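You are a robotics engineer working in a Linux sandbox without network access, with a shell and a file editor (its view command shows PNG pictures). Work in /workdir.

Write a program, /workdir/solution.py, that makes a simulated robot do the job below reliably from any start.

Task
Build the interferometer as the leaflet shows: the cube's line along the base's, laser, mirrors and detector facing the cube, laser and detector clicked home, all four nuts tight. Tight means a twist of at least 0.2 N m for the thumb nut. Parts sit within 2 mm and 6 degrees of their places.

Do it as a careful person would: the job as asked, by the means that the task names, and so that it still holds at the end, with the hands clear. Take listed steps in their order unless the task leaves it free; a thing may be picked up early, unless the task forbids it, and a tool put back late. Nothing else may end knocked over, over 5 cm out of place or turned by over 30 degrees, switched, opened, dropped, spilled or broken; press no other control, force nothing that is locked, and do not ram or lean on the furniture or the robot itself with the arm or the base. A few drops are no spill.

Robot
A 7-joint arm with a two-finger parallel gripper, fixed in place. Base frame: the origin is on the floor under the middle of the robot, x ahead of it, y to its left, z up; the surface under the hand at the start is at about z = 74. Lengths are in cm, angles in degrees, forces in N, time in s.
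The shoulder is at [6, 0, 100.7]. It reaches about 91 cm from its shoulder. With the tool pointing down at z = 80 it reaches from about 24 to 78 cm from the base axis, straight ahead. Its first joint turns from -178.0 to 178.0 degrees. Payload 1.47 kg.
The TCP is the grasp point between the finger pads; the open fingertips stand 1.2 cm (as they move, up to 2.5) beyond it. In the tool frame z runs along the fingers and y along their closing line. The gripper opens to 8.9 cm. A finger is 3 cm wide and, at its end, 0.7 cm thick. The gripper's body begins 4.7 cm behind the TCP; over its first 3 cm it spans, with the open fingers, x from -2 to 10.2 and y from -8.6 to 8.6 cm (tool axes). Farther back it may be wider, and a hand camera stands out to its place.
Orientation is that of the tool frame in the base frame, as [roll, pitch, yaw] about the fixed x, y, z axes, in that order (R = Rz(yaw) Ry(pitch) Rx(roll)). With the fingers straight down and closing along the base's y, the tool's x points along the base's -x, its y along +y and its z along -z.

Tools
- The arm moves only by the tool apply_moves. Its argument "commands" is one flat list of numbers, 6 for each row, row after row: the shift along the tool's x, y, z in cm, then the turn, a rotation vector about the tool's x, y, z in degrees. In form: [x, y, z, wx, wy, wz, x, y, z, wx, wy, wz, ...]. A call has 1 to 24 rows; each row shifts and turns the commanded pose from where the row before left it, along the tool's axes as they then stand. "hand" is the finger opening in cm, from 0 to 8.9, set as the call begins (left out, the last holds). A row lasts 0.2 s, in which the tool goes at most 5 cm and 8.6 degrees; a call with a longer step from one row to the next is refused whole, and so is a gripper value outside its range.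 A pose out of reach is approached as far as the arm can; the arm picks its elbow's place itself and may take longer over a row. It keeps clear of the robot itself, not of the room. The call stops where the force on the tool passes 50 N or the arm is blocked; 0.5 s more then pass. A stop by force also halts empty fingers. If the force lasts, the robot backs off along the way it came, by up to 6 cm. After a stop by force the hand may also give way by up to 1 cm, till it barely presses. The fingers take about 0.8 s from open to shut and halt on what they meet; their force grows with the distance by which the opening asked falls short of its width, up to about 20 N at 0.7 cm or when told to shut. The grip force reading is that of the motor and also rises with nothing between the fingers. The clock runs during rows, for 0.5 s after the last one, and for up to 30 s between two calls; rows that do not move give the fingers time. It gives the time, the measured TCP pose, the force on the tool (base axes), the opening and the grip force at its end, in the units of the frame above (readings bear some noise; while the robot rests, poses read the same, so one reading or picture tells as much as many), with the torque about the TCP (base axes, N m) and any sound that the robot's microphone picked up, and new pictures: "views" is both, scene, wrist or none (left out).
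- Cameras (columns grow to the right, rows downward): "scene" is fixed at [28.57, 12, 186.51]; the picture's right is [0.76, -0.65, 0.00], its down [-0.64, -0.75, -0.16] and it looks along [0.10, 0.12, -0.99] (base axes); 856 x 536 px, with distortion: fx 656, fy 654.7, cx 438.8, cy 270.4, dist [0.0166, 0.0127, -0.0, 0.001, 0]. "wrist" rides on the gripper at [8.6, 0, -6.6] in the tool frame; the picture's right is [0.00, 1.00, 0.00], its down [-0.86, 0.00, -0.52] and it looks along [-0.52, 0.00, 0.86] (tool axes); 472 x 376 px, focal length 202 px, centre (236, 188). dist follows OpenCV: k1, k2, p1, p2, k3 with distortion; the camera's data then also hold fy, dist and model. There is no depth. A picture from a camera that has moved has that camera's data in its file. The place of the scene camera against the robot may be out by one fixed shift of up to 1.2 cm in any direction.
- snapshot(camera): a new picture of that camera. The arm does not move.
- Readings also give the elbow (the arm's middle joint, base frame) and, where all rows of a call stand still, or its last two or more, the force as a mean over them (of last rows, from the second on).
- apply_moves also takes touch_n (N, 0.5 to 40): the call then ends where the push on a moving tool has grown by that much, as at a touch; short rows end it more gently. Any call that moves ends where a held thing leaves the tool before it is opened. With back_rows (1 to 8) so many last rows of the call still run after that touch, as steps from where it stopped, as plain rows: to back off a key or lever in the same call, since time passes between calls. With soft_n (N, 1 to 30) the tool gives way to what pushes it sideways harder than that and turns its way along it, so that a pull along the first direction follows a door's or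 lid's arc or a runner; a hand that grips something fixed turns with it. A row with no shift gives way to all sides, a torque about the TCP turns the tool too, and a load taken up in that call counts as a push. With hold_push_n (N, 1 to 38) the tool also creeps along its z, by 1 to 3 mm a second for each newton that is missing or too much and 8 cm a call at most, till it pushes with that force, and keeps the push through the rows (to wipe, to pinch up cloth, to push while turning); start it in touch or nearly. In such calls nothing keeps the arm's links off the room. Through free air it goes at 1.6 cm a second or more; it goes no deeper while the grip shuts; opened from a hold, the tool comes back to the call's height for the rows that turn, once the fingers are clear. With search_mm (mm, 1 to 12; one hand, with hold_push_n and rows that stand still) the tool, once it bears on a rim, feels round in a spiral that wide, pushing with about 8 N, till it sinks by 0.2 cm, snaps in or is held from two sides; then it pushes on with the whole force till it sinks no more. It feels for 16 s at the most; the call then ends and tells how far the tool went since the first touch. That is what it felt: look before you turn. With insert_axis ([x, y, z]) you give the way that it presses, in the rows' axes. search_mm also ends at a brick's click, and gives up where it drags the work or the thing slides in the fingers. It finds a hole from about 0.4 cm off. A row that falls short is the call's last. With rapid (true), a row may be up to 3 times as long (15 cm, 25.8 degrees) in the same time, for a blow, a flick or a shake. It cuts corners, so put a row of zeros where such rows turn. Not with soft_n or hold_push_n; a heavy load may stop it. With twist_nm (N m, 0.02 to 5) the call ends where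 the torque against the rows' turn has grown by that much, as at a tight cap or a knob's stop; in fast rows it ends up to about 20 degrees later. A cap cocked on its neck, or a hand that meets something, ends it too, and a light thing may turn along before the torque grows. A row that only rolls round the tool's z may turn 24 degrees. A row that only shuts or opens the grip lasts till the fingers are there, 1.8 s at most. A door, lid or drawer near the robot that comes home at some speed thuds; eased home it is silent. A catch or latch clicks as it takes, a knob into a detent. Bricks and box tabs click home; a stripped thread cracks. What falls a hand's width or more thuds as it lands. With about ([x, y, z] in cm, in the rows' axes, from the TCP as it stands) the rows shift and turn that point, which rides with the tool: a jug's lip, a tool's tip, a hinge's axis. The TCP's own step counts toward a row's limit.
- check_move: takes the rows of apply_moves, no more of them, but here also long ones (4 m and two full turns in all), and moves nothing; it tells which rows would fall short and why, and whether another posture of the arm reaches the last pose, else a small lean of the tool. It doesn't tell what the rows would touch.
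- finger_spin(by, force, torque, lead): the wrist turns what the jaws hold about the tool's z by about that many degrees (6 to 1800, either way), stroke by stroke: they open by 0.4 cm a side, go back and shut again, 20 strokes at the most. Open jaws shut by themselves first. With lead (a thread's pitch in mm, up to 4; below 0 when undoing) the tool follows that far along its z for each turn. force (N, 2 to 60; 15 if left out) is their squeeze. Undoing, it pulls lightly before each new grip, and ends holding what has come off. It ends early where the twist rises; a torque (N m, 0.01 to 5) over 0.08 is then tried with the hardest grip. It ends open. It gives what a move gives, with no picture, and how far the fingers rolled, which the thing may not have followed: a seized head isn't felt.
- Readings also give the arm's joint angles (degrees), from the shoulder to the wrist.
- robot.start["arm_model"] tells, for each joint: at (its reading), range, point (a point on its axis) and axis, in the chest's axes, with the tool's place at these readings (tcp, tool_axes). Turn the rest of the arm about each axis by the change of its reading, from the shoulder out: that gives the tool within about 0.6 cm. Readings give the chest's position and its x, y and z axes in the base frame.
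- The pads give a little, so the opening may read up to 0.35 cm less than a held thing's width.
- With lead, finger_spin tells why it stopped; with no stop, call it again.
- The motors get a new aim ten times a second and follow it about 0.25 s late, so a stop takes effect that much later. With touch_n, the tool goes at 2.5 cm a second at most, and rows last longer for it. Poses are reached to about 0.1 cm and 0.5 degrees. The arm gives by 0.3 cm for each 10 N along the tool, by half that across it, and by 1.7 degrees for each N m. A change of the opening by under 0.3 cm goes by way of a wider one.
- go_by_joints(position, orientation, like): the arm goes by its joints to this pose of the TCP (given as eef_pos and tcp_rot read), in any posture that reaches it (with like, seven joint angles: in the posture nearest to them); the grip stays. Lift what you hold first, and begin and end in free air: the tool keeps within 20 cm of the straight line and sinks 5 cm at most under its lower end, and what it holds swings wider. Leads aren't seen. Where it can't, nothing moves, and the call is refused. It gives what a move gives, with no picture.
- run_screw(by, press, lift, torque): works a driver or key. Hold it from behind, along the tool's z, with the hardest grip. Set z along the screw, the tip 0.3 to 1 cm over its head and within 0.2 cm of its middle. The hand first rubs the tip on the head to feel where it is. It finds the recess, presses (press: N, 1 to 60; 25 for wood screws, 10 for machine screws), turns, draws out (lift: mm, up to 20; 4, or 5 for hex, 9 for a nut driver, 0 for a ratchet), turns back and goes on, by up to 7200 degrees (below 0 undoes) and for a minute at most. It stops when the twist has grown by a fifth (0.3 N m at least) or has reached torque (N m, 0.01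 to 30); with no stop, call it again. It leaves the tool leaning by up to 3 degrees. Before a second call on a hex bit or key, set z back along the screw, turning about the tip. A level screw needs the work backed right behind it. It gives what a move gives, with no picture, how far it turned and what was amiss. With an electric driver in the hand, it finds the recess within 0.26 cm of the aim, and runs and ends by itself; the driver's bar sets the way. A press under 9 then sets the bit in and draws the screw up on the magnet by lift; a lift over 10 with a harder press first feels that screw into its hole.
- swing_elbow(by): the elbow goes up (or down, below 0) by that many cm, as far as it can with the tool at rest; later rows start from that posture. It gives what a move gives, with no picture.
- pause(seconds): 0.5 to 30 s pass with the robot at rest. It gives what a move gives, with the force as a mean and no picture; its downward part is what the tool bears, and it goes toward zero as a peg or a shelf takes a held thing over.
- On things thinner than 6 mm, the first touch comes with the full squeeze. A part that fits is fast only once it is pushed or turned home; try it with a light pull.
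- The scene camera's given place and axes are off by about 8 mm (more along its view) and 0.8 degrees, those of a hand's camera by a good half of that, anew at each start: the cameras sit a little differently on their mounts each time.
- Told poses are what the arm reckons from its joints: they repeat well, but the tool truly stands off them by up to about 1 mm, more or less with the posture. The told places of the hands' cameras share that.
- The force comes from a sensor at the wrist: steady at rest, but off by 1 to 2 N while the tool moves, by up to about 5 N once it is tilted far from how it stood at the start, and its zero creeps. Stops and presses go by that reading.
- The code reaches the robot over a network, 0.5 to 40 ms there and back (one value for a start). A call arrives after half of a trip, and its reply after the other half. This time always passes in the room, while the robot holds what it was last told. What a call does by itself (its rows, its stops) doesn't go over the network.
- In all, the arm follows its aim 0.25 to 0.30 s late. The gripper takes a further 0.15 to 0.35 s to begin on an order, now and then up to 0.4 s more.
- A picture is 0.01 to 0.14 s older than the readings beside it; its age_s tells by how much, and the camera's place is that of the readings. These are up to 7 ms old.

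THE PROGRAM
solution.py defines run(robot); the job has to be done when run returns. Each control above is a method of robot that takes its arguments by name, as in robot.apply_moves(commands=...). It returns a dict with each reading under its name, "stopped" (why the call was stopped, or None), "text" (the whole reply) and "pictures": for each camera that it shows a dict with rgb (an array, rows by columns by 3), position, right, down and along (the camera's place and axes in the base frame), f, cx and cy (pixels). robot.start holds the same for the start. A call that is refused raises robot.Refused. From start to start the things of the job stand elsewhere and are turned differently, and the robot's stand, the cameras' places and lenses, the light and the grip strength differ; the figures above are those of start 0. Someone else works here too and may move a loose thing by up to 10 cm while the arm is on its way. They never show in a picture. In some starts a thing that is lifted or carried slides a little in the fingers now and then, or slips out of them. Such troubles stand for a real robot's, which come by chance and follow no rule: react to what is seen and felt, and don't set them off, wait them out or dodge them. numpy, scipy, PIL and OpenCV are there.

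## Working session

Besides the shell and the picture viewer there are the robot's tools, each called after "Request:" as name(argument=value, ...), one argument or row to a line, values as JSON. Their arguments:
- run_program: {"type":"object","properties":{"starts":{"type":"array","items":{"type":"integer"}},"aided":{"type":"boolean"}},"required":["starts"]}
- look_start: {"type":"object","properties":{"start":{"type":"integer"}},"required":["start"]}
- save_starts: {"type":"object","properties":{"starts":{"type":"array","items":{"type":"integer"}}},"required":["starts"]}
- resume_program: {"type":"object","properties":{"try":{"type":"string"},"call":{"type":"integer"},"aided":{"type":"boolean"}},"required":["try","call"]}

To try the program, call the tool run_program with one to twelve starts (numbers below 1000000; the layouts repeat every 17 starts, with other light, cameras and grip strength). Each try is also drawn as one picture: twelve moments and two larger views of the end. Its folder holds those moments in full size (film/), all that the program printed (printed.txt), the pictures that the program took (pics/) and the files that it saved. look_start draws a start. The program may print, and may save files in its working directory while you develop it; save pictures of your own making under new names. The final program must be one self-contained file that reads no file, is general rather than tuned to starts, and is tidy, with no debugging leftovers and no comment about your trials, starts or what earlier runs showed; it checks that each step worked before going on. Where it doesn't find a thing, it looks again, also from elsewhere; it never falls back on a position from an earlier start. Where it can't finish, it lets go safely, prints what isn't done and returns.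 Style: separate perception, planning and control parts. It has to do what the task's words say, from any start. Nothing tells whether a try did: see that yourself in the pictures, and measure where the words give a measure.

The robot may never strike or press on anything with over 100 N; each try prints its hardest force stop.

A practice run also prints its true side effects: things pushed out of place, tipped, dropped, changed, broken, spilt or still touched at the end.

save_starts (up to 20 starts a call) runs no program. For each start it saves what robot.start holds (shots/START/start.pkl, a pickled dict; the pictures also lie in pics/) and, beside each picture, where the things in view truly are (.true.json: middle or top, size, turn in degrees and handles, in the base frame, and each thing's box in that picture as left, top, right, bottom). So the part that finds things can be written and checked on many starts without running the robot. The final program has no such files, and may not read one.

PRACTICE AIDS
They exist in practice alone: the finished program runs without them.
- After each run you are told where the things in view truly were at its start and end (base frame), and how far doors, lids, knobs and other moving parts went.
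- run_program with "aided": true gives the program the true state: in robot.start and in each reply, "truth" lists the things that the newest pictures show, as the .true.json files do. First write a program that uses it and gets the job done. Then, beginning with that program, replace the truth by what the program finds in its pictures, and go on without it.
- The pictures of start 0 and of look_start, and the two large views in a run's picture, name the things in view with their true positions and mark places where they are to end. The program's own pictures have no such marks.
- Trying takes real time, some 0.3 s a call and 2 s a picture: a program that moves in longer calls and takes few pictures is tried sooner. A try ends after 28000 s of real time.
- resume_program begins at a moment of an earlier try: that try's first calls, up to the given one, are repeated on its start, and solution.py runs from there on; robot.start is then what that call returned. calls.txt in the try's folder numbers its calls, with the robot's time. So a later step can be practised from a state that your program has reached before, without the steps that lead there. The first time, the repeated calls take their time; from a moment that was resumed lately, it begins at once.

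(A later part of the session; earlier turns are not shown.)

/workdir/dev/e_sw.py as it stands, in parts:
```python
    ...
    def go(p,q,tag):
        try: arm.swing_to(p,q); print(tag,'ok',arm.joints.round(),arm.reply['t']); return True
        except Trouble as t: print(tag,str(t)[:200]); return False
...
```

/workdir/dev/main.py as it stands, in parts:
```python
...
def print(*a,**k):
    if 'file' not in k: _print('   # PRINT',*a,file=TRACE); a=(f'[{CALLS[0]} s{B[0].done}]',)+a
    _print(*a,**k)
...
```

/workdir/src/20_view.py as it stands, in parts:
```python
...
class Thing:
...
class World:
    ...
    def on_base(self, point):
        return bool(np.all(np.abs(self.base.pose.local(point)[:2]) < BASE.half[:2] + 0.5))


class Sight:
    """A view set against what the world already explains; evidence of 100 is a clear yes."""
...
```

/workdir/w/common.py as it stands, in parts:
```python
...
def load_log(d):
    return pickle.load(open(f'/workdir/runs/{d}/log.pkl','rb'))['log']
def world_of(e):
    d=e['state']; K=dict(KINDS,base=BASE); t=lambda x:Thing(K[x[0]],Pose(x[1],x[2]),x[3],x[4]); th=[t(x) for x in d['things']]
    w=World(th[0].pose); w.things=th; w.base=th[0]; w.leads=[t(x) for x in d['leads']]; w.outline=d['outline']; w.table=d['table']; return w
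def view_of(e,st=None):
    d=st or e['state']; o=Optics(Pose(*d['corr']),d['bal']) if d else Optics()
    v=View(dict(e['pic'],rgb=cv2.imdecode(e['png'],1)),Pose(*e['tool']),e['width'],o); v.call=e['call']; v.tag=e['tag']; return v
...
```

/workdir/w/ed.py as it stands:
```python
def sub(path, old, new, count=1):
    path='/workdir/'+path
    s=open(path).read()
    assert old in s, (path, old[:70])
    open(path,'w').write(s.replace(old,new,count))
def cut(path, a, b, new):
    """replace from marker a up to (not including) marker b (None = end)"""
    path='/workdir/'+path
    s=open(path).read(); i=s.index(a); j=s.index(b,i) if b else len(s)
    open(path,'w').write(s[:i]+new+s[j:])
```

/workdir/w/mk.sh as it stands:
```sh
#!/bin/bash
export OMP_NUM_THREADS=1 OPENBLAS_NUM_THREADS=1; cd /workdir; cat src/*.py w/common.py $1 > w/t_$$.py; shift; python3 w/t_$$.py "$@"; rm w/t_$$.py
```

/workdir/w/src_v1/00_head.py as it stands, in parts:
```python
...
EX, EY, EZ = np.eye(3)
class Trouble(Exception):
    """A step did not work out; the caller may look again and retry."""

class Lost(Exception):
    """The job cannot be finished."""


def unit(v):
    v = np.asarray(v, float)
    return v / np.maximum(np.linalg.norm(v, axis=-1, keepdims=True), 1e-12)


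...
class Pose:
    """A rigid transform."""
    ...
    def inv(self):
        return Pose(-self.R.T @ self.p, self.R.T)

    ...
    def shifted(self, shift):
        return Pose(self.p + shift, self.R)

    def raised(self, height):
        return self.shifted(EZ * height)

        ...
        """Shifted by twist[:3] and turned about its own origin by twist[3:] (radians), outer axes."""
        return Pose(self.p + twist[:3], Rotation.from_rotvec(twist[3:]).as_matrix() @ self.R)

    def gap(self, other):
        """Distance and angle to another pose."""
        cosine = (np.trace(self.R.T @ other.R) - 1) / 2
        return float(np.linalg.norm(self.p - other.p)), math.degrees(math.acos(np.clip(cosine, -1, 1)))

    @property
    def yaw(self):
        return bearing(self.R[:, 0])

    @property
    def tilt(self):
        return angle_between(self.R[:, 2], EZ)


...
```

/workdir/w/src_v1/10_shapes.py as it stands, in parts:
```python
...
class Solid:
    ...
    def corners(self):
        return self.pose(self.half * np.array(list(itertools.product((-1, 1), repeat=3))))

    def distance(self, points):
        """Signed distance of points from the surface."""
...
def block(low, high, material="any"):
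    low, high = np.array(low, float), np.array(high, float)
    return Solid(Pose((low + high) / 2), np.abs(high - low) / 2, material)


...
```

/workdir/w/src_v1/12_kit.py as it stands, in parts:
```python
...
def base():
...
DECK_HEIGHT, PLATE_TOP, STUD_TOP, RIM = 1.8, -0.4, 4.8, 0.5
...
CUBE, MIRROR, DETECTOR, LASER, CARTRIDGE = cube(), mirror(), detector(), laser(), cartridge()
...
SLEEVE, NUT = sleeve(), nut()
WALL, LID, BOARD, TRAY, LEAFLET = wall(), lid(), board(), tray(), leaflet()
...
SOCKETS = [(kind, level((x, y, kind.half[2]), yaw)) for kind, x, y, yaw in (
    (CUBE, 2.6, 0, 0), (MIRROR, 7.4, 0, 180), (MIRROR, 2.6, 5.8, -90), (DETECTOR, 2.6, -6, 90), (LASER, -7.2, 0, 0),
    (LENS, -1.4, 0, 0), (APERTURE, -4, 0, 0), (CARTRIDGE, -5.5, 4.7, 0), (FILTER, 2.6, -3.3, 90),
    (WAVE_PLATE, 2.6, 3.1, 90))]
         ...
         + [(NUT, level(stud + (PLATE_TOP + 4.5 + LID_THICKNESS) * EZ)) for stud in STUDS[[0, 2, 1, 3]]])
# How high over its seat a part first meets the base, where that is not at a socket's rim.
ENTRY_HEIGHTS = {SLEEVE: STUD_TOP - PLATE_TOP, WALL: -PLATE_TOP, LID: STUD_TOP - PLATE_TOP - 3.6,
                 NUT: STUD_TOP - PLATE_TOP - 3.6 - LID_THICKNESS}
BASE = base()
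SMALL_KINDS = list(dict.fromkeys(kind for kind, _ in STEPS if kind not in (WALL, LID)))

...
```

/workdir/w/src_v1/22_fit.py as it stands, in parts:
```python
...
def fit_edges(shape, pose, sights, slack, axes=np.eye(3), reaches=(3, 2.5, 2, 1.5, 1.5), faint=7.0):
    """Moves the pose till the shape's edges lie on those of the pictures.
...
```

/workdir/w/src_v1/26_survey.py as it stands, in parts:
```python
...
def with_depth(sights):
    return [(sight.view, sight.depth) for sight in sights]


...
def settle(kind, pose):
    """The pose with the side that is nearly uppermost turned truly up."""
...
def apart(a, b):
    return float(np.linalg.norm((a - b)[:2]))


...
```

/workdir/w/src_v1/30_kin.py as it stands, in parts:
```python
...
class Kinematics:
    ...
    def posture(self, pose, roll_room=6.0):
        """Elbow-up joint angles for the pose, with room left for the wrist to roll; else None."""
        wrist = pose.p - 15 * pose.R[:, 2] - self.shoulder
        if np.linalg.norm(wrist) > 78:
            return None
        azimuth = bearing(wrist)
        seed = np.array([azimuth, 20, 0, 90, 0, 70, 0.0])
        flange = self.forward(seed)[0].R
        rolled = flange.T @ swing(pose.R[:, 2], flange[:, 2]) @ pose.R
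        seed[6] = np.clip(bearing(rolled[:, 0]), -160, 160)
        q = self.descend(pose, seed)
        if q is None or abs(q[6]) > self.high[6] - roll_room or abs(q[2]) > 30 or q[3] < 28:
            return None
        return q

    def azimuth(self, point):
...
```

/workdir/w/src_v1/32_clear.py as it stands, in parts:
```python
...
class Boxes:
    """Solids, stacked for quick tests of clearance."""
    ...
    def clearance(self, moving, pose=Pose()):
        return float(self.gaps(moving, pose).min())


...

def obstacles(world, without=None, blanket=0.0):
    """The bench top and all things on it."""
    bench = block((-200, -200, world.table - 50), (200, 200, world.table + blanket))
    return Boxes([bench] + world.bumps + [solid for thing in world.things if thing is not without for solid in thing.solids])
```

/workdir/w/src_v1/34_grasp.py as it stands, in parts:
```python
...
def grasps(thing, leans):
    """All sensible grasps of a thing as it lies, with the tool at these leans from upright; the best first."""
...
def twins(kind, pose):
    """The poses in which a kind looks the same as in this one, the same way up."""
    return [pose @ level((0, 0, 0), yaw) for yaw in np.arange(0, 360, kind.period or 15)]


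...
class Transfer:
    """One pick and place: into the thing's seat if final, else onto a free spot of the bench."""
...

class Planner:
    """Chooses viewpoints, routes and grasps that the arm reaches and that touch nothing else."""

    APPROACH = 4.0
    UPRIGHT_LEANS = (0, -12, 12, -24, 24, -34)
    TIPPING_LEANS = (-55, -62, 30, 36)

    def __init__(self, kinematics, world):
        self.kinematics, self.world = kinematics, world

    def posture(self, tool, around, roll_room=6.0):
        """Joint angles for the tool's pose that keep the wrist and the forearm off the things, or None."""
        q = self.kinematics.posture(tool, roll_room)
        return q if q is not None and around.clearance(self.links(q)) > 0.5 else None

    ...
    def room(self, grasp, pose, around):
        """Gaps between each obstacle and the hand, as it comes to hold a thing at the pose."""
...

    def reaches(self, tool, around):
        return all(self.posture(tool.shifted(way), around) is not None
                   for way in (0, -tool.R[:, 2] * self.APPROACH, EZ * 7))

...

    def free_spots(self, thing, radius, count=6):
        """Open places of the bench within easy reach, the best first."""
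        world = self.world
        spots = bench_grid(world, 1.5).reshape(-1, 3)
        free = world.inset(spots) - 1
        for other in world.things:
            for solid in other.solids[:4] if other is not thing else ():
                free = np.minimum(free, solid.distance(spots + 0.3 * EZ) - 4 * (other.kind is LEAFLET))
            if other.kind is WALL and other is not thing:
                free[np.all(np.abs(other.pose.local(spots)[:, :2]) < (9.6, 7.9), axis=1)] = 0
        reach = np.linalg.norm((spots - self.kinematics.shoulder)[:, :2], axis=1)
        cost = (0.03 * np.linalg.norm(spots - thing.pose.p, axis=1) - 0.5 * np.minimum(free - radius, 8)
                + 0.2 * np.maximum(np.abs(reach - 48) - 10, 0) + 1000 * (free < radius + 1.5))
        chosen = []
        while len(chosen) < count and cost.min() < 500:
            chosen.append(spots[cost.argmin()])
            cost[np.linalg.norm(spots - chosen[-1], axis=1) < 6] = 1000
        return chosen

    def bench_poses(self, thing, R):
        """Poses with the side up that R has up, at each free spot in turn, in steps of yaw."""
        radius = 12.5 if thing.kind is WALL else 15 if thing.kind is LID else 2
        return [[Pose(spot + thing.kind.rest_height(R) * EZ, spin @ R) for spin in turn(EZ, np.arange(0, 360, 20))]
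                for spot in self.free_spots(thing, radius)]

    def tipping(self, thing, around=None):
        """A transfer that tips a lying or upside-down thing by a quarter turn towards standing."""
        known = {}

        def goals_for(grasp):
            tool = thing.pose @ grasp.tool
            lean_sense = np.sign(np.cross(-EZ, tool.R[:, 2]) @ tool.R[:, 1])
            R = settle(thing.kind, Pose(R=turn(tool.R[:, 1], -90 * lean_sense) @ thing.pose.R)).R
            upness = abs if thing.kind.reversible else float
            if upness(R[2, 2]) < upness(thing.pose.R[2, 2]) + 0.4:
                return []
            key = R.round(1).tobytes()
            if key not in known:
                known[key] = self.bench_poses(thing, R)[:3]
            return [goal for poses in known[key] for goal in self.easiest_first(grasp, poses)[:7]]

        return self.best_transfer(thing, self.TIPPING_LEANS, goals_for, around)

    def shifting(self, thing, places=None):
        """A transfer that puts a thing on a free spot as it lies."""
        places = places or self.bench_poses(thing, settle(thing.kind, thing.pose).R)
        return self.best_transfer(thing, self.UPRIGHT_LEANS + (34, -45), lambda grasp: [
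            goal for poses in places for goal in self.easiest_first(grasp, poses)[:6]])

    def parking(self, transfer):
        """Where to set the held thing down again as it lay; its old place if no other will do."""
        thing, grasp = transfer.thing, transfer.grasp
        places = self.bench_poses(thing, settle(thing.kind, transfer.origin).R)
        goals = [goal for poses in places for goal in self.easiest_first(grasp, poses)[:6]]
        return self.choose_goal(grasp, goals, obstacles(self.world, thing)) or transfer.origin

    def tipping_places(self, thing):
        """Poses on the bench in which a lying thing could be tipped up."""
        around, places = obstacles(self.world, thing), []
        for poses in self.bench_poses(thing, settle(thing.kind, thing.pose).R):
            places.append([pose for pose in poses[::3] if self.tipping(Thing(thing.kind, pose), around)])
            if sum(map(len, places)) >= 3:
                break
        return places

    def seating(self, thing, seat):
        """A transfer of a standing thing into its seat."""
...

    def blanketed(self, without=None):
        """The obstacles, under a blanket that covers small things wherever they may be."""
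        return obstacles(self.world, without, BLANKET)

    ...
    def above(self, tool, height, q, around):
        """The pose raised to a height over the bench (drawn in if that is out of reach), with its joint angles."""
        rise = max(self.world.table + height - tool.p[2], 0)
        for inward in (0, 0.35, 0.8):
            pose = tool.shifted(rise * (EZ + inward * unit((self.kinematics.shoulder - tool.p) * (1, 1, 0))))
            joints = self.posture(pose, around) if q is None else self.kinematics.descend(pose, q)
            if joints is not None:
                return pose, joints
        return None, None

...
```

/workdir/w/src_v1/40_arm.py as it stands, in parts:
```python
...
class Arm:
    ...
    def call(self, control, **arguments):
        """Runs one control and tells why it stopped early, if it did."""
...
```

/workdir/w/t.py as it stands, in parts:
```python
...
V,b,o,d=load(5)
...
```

```bash
cd /workdir && grep -h 'out of reach' runs/013_start2[24]/trace.txt | sed 's/.* w [0-9.]* //' | sed 's/[0-9.]\+/N/g' | sort | uniq -c | cut -c1-420; cat runs/013_start*/trace.txt | grep '^[0-9]' | sed 's/.* w [0-9.]* //' | grep -v 'out of reach' | sed 's/-\?[0-9.]\+/N/g' | sort | uniq -c | sort -rn | cut -c1-260 | head -20; grep -h 'seated?' runs/013_start2[24]/trace.txt | tail -22 | cut -c1-100
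```

```text
     31 out of reach, approached as far as the arm can: row N (row N: the arm is stretched; short by N cm and N degrees)
   3804 
    118 stopped in row N: the force on the tool changed by as much as was asked; the commanded pose now lies on the row's line, as far along as the tool got
      9 the tool went since the first touch: [N, N, N] | stopped in row N: it sank and bears again, or is held from two sides; the commanded pose is now the measured one
      6 fingers rolled: N | strokes: N
      5 the tool went since the first touch: [N, N, N] | heard: snap | stopped in row N: it sank and bears again, or is held from two sides; the commanded pose is now the measured one
      5 heard: snap | stopped in row N: the force on the tool changed by as much as was asked; the commanded pose now lies on the row's line, as far along as the tool got
      3 stopped: the held thing left the tool; the commanded pose is now the measured one
      3 fingers rolled: N | strokes: N | stopped: the twist at the wrist rose to the torque asked for
      2 heard: snap
      2 heard: pop
      1 the tool went since the first touch: [N, N, N] | heard: pop | stopped in row N: it sank and bears again, or is held from two sides; the commanded pose is now the measured one
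      1 heard: thud | stopped: the held thing left the tool; the commanded pose is now the measured one
   # seated? [-0.03 -0.05  0.  ] 0.1 t0.1 ['0.82', '0.82', '0.82', '0.58']
   # seated? [-0.11  0.05  0.05] 0.4 t0.4 ['0.72', '0.71', '0.71', '0.34']
   # seated? [ 0.05 -0.02  0.03] 0.5 t0.5 ['0.58', '0.58', '0.58', '0.20']
   # seated? [0.16 0.22 0.04] 0.9 t0.9 ['0.65', '0.65', '0.44', '0.24']
   # seated? [-0.    0.03  0.01] 1.1 t1.1 ['0.62', '0.62', '0.63', '0.23']
   # seated? [ 0.01 -0.02  0.03] 1.1 t1.1 ['0.77', '0.76', '0.63', '0.47']
   # seated? [-0.02  0.03  0.02] 1.5 t1.5 ['0.64', '0.61', '0.58', '0.32']
   # seated? [-0.03  0.06  0.06] 1.8 t1.8 ['0.64', '0.65', '0.42', '0.34']
   # seated? [0.03 0.   0.02] 1.7 t1.7 ['0.73', '0.72', '0.50', '0.38']
   # seated? [-0.04  0.01  0.01] 1.3 t1.3 ['0.73', '0.73', '0.51', '0.37']
   # seated? [ 0.03 -0.01 -0.01] 1.7 t1.6 ['0.68', '0.67', '0.52', '0.34']
   # seated? [ 0.    0.02 -0.01] 0.7 t0.7 ['0.77', '0.74', '0.64', '0.40']
   # seated? [ 0.11 -0.01  0.08] 3.1 t3.1 ['0.58', '0.58', '0.54', '0.32']
   # seated? [-0.    0.    0.01] 0.8 t0.7 ['0.75', '0.74', '0.38', '0.40']
   # seated? [-0.04  0.05  0.02] 1.6 t1.5 ['0.69', '0.68', '0.51', '0.45']
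   # seated? [-0.06  0.    0.08] 1.2 t1.2 ['0.70', '0.71', '0.47', '0.43']
   # seated? [-0.02  0.02  0.01] 0.6 t0.6 ['0.77', '0.70', '0.49', '0.43']
   # seated? [-0.01  0.01  0.08] 1.2 t1.2 ['0.68', '0.67', '0.45', '0.39']
   # seated? [-0.02  0.03  0.1 ] 1.1 t1.0 ['0.73', '0.74', '0.46', '0.45']
   # seated? [0.03 0.02 0.01] 0.3 t0.2 ['0.74', '0.75', '0.76', '0.30']
   # seated? [0.01 0.07 0.04] 0.1 t0.1 ['0.79', '0.79', '0.79', '0.36']
   # seated? [ 0.03 -0.    0.06] 0.4 t0.3 ['0.63', '0.63', '0.53', '0.20']
```

```bash
cd /workdir && grep -c 'press<click_home' runs/013_start*/trace.txt | tr '\n' ' '; grep -h 'heard' runs/013_start24/trace.txt | cut -c1-60; PYTHONPATH=w python3 - <<'E'
from ed import *
# ---- kit
sub('src/12_kit.py','''BASE = base()
''','''# How high over its seat a part is carried in.
HOVER_HEIGHTS = {SLEEVE: 6.3, WALL: 6.0, LID: 2.8, NUT: 2.1}
BASE = base()
''')
cut('src/12_kit.py','# How high over its seat a part first meets','BASE = base()','''# How high over its seat a part first meets the base, and how high over it the part is carried in.
ENTRY_HEIGHTS = {kind: RIM for kind, _ in SOCKETS} | {SLEEVE: 5.2, WALL: 0.4, LID: 1.6, NUT: 1.1}
HOVER_HEIGHTS = {kind: 3.6 for kind, _ in SOCKETS} | {SLEEVE: 6.4, WALL: 6.0, LID: 2.8, NUT: 2.1}
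''')
sub('src/10_shapes.py' if False else 'src/00_head.py','''class Lost(Exception):''','''class Refusal(Trouble):
    """The robot did not carry out a call."""


class Lost(Exception):''')
# ---- kinematics
sub('src/30_kin.py','''abs(q[2]) > 30 or q[3] < 28:
            return None
        return q
''','''abs(q[2]) > 30 or self.stretched(q):
            return None
        return q

    @staticmethod
    def stretched(q):
        """Whether the elbow is too straight for the arm to follow small moves."""
        return q[3] < 30 + min(abs(q[4]), 30) / 2
''')
# ---- planner
p='src/34_grasp.py'
cut(p,'''    @property
    def in_place''','class Planner','''    @property
    def in_place(self):
        """Whether the thing is one that fastens, and already stands on the way into its seat."""
        return (self.final and self.thing.kind in (NUT, LASER, DETECTOR) and apart(self.origin.p, self.goal.p) < 0.35
                and self.origin.gap(self.goal)[1] < 8 and (self.thing.kind is NUT or self.origin.p[2] < self.goal.p[2] + 0.35))


''')
sub(p,'''    APPROACH = 4.0
''','''    APPROACH, LIFT = 4.0, 2.5
''')
sub(p,'(-55, -62, 30, 36)','(-55, -62, -69, 30, 36)')
sub(p,'''        self.kinematics, self.world = kinematics, world
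''','''        self.kinematics, self.world = kinematics, world
        self.mishaps = []           # poses of the tool at which something went wrong

    def distrust(self, tool):
        return sum(distance < 1.5 and angle < 10 for distance, angle in map(tool.gap, self.mishaps))
''')
cut(p,'    def reaches(self','    def free_spots','''    def reaches(self, tool, around, back, rise):
        return all(self.posture(tool.shifted(way), around) is not None for way in (0, -tool.R[:, 2] * back, EZ * rise))

    def choose_goal(self, grasp, goals, around, rise=3.0):
        """The first of the goals at which this grasp can let go."""
        for goal in goals:
            if self.room(grasp, goal, around).min() > 0.15 and self.reaches(goal @ grasp.tool, around, self.APPROACH / 2, rise):
                return goal
        return None

    def best_transfer(self, thing, leans, goals_for, around=None, rise=3.0, any_will_do=False):
        """The best grasp that also suits one of its goals; goals_for(grasp) lists those."""
        around, bench = around or obstacles(self.world, thing), Boxes([bench_solid(self.world)])
        beside = around.top > min(solid.corners[:, 2].min() for solid in thing.solids) + 0.25
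        own, back = Boxes(thing.solids), self.APPROACH / (2 if self.world.on_base(thing.pose.p) else 1)
        best, best_score, reached, failures = None, -np.inf, {}, {}
        for grasp in grasps(thing, leans):
            if grasp.merit + 1.5 <= best_score or (best and any_will_do):
                break
            tool, way = thing.pose @ grasp.tool, grasp.tool.R.round(2).tobytes()
            if not reached.get(way, True) or failures.get(way, 0) > 300:
                continue
            gaps = self.room(grasp, thing.pose, around)
            score = grasp.merit + 3 * gaps[beside].min(initial=0.5) - self.distrust(tool)
            if gaps.min() <= 0.1 or score <= best_score or own.clearance(grasp.ajar, tool) <= 0.03:
                continue
            if way not in reached:
                reached[way] = self.reaches(tool, around, back, self.LIFT)
            goals = goals_for(grasp) if reached[way] else []
            if goals and bench.clearance(grasp.hand, goals[0] @ grasp.tool) <= 0.15:
                continue
            goal = self.choose_goal(grasp, goals, around, rise)
            if not goal:
                failures[way] = failures.get(way, 0) + (len(goals) or np.inf)
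            elif score - self.distrust(goal @ grasp.tool) > best_score:
                best, best_score = Transfer(thing, grasp, thing.pose, goal), score - self.distrust(goal @ grasp.tool)
        return best

    def easiest_first(self, grasp, goals):
        """The goals in the order of how little they roll the wrist and how little the tool leans inward."""
        def strain(goal):
            tool = goal @ grasp.tool
            outward = unit((tool.p - self.kinematics.shoulder) * (1, 1, 0))
            return 3 * self.distrust(tool) - (tool.R[:, 0] + tool.R[:, 2] / 2) @ outward
        return sorted(goals, key=strain)

''')
sub(p,'def tipping(self, thing, around=None):','def tipping(self, thing, **options):')
sub(p,'self.TIPPING_LEANS, goals_for, around)','self.TIPPING_LEANS, goals_for, **options)')
cut(p,'    def shifting(self','    def parking','''    def shifting(self, thing, places):
        """A transfer that puts a thing, as it lies, in one of the places."""
        return self.best_transfer(thing, self.UPRIGHT_LEANS + (34, -45), lambda grasp: [
            goal for poses in places for goal in self.easiest_first(grasp, poses)[:6]])

''')
cut(p,'    def tipping_places','    def blanketed','''    def seating(self, thing, seat, **options):
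        """A transfer of a standing thing into its seat."""
        goals = twins(thing.kind, self.world.base.pose @ seat)
        if apart(thing.pose.p, goals[0].p) < 0.35:
            goals = [goal for goal in goals if goal.gap(thing.pose)[1] < 8] or goals

        def goals_for(grasp):
            on_axis = np.linalg.norm(grasp.tool.p[:2]) < 0.02 and grasp.tool.tilt > 179
            return self.easiest_first(grasp, goals) if on_axis or thing.kind is not NUT else []

        transfer = self.best_transfer(thing, (0,) if thing.kind is NUT else self.UPRIGHT_LEANS, goals_for,
                                      rise=HOVER_HEIGHTS[thing.kind], **options)
        return transfer and replace(transfer, final=True)

    def advancing(self, thing, seat, **options):
        """A transfer that seats a standing thing, or tips up one that lies."""
        if thing.pose.tilt < 8:
            return self.seating(thing, seat, **options)
        return self.tipping(thing, **options) if thing.pose.tilt > 40 else None

    def handy_places(self, thing, seat):
        """Poses on the bench from which a thing could be taken further."""
        around, places = obstacles(self.world, thing), []
        for poses in self.bench_poses(thing, settle(thing.kind, thing.pose).R):
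            places.append([pose for pose in poses[::2]
                           if self.advancing(Thing(thing.kind, pose), seat, around=around, any_will_do=True)])
            if sum(map(len, places)) >= 10:
                break
        return places

    def next_transfer(self, thing, seat):
        """The next transfer that brings a thing nearer its seat; if it is hemmed in, one that clears a neighbour."""
        transfer = self.advancing(thing, seat) or self.shifting(thing, self.handy_places(thing, seat))
        if transfer:
            return transfer
        loose = [other for other in self.world.things if other is not thing and not other.built_in
                 and other.kind in (*SMALL_KINDS, WALL, LID)]
        gap = {other: min(solid.distance(point) for solid in other.solids
                          for point in (thing.pose.p, self.world.base.pose(seat.p))) for other in loose}
        for other in sorted((other for other in loose if gap[other] < 6), key=gap.get):
            transfer = self.shifting(other, self.bench_poses(other, settle(other.kind, other.pose).R))
            if transfer:
                return transfer
        raise Trouble(f"no way to take hold of the {thing.kind.name}")

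''')
sub(p,'''            if joints is not None:
                return pose, joints''','''            if joints is not None and (not self.kinematics.stretched(joints) or rise == 0 or inward == 0.8):
                return pose, joints''')
cut('src/32_clear.py','def obstacles',None,'''def bench_solid(world, blanket=0.0):
    return block((-200, -200, world.table - 50), (200, 200, world.table + blanket))


def obstacles(world, without=None, blanket=0.0):
    """The bench top and all things on it."""
    return Boxes([bench_solid(world, blanket)] + world.bumps
                 + [solid for thing in world.things if thing is not without for solid in thing.solids])
''')
E
(w/mk.sh w/t_plan.py 0 1 2 3 4 5 6 7 > w/o1.txt &  w/mk.sh w/t_plan.py 8 9 10 11 12 13 14 15 16 > w/o2.txt; wait); cat w/o1.txt w/o2.txt
```

```text
runs/013_start17/trace.txt:0 runs/013_start20/trace.txt:0 runs/013_start21/trace.txt:2 runs/013_start22/trace.txt:0 runs/013_start23/trace.txt:0 runs/013_start24/trace.txt:2 158 263 press<lower_home<insert {'hold_push_n': 8, 'insert_a
193 318 press<click_home<insert {'hold_push_n': 10, 'insert_
0 23 mirr 79>0 l55 m-1.8 1s | mirr 83>90 l15 m0.2 4s | mirr 90>0 l36 m-0.7 0s | cart 90>90 l0 m1.7 5s | cart 90>0 l30 m-1.3 0s | filt 90>90 l0 m0.4 4s | filt 90>0 l36 m-2.2 0s | nut 0>0 l24 m-0.5 2s
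1 10 nut 0>0 l12 m-0.2 2s
2 12 dete 0>0 l24 m-1.8 1s | nut 0>0 l45 m-2.2 3s | nut 0>0 l0 m0.5 0s
3 7 
4 15 mirr 90>90 l12 m-0.3 4s | mirr 90>0 l30 m-0.8 0s | cart 90>0 l30 m-2.5 0s | wall 0>0 l24 m0.4 1s | nut 0>0 l24 m-0.5 2s | nut 0>0 l0 m0.5 0s
5 23 lens 90>90 l12 m0.8 9s | lens 90>0 l30 m-0.5 0s | wave 90>0 l36 m-2.2 0s | nut 0>0 l12 m0.1 2s | nut 0>0 l12 m0.1 2s | nut 0>0 l0 m0.0 2s
6 14 mirr 79>0 l31 m-2.0 0s | dete 80>0 l36 m-2.2 1s | cart 90>90 l0 m1.7 5s | cart 90>0 l30 m-1.3 0s | nut 0>0 l0 m0.5 0s
7 9 wall 0>0 l24 m0.4 1s | nut 0>0 l12 m0.1 2s
8 7 filt 90>0 l36 m-2.2 0s
9 10 lens 90>90 l0 m1.2 3s | lens 90>0 l36 m-2.2 0s
10 9 aper 90>0 l36 m-2.2 0s | nut 0>0 l12 m-0.2 2s
11 19 mirr 0>0 l12 m1.3 0s | aper 90>90 l0 m1.2 5s | aper 90>0 l36 m-2.2 0s | lid 0>0 l34 m0.2 3s | nut 0>0 l12 m0.1 2s | nut 0>0 l12 m0.1 2s | nut 0>0 l0 m0.8 0s
12 17 mirr 90>90 l12 m0.2 4s | mirr 90>0 l30 m-1.1 0s | lid 0>0 l34 m0.2 3s | nut 0>0 l12 m0.1 2s | nut 0>0 l12 m0.1 2s
13 9 nut 0>0 l0 m0.0 2s
14 16 filt 90>90 l0 m1.2 4s | filt 90>0 l62 m-2.5 0s | nut 0>0 l0 m0.0 2s | nut 0>0 l12 m-0.2 2s
15 10 mirr 81>0 l30 m-1.6 0s | nut 0>0 l12 m-0.2 2s
16 7 mirr 90>0 l36 m-1.0 0s | lase 75>0 l56 m-0.3 0s
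```

```bash
cd /workdir && cat > w/t1.py <<'E'
for run in ('011_start1','013_start22','013_start24'):
    try: L=load_log(run)
    except Exception as e: print(run,e); continue
    for i,e in enumerate(L):
        if not e['state']: continue
        h=e['state']['held']
        if not h or h[0] is None: continue
        try: W=world_of(e)
        except Exception: continue
        th=W.things[h[0]]; v=view_of(e); g=Pose(h[1],h[2])
        if th.kind is not WALL: continue
        if e['tag'].startswith('pick'): g0=g.inv(); print(run,'pick lean',round(180-v.tool.tilt))
        S=with_depth([Sight(v,W,[th])]); start=v.tool@g0; axes=np.c_[unit(np.cross(v.tool.R[:,1],-EZ)),v.tool.R[:,1],-EZ]; o=[]
        for slack in ([.15,.02,.01,.01,.01,1],[.15,.02,.3,1,2,1]):
            fits=[fit_edges(WALL.shape,start.raised(-d),S,np.array(slack),axes) for d in ((0,.3,.6) if slack[2]>.1 else (0,))]
            p,ed=max(fits,key=lambda f:f[1]); at=th.pose.inv()(v.tool.p) if False else g0.inv().p
            o.append(f"{((p(at)-start(at))@axes)} {Rotation.from_matrix(p.R@start.R.T).as_rotvec(degrees=True)@axes} c{((p.p-start.p)@axes)[:2]} {ed:.2f}")
        print('  ',e['call'],' || '.join(o).replace('0.','.'))
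E
w/mk.sh w/t1.py
```

```text
Traceback (most recent call last):
  File "/workdir/w/t_4955.py", line 2337, in <module>
    S=with_depth([Sight(v,W,[th])]); start=v.tool@g0; axes=np.c_[unit(np.cross(v.tool.R[:,1],-EZ)),v.tool.R[:,1],-EZ]; o=[]
                                                  ^^
NameError: name 'g0' is not defined. Did you mean: 'g'?
```

```bash
cd /workdir && sed -i "s/('011_start1','013_start22'/('013_start22'/" w/t1.py && w/mk.sh w/t1.py
```

```text
013_start22 pick lean 12
   812 [-.12  .02 -.01] [-.   -.    .45] c[-.18  .01] .42 || [-.1  -.01  .07] [-.63  .12  .63] c[-.18  .01] .62
   818 [-.06  .01  .  ] [ .   -.    .56] c[-.14  .01] .63 || [-.02 -.03  .3 ] [-1.02 -.09  .51] c[-.09  .  ] .62
   821 [-.07  .01  .  ] [ .   -.    .56] c[-.14  .01] .35 || [-.06  .    .57] [-.12 -.64  .62] c[-.17  .  ] .74
013_start22 pick lean 12
   854 [ .03 -.    .01] [.   .   1.02] c[-.11 -.01] .29 || [.02 .   .23] [-.44 -.04  .93] c[-.11  .01] .49
013_start22 pick lean 12
   909 [-.16  .02 -.  ] [-.   -.   -.38] c[-.11  .02] .21 || [-.08 -.01  .26] [-.51 -.18  .59] c[-.17  .  ] .41
   915 [ .02 -.    .  ] [.   .   .01] c[ .02 -.  ] .46 || [-.02  .02 -.09] [ .39 -.7   .71] c[-.14  .01] .67
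   918 [-.18 -.01  .  ] [.   .   .59] c[-.26 -.01] .76 || [-.13 -.01  .16] [-.36 -.45  .66] c[-.23 -.  ] .79
013_start24 pick lean 12
   518 [-.03  .   -.  ] [-.   -.    .17] c[-.06  .  ] .80 || [-.02  .01  .1 ] [-.08 -.77 -.03] c[-.04  .01] .92
013_start24 pick lean 12
   540 [-.    .01  .  ] [ .   .  -.1] c[.01 .01] .73 || [.06 .03 .24] [ .38 -1.69  .15] c[-.02  .01] .88
013_start24 pick lean 24
   572 [.08 .02 .01] [.   .   .19] c[.05 .02] .41 || [.01 .01 .23] [-.34 -.3  -.05] c[-.    .03] .77
   578 [.08 .01 .  ] [-.  -.   .3] c[ .04 -.  ] .21 || [-.05  .07  .32] [ 1.29 -.11  .11] c[-.07 -.01] .56
   581 [.1  .02 .  ] [.   .   .45] c[.04 .  ] .30 || [-.07  .06  .33] [ 1.24 -.1   .  ] c[-.07 -.02] .59
```

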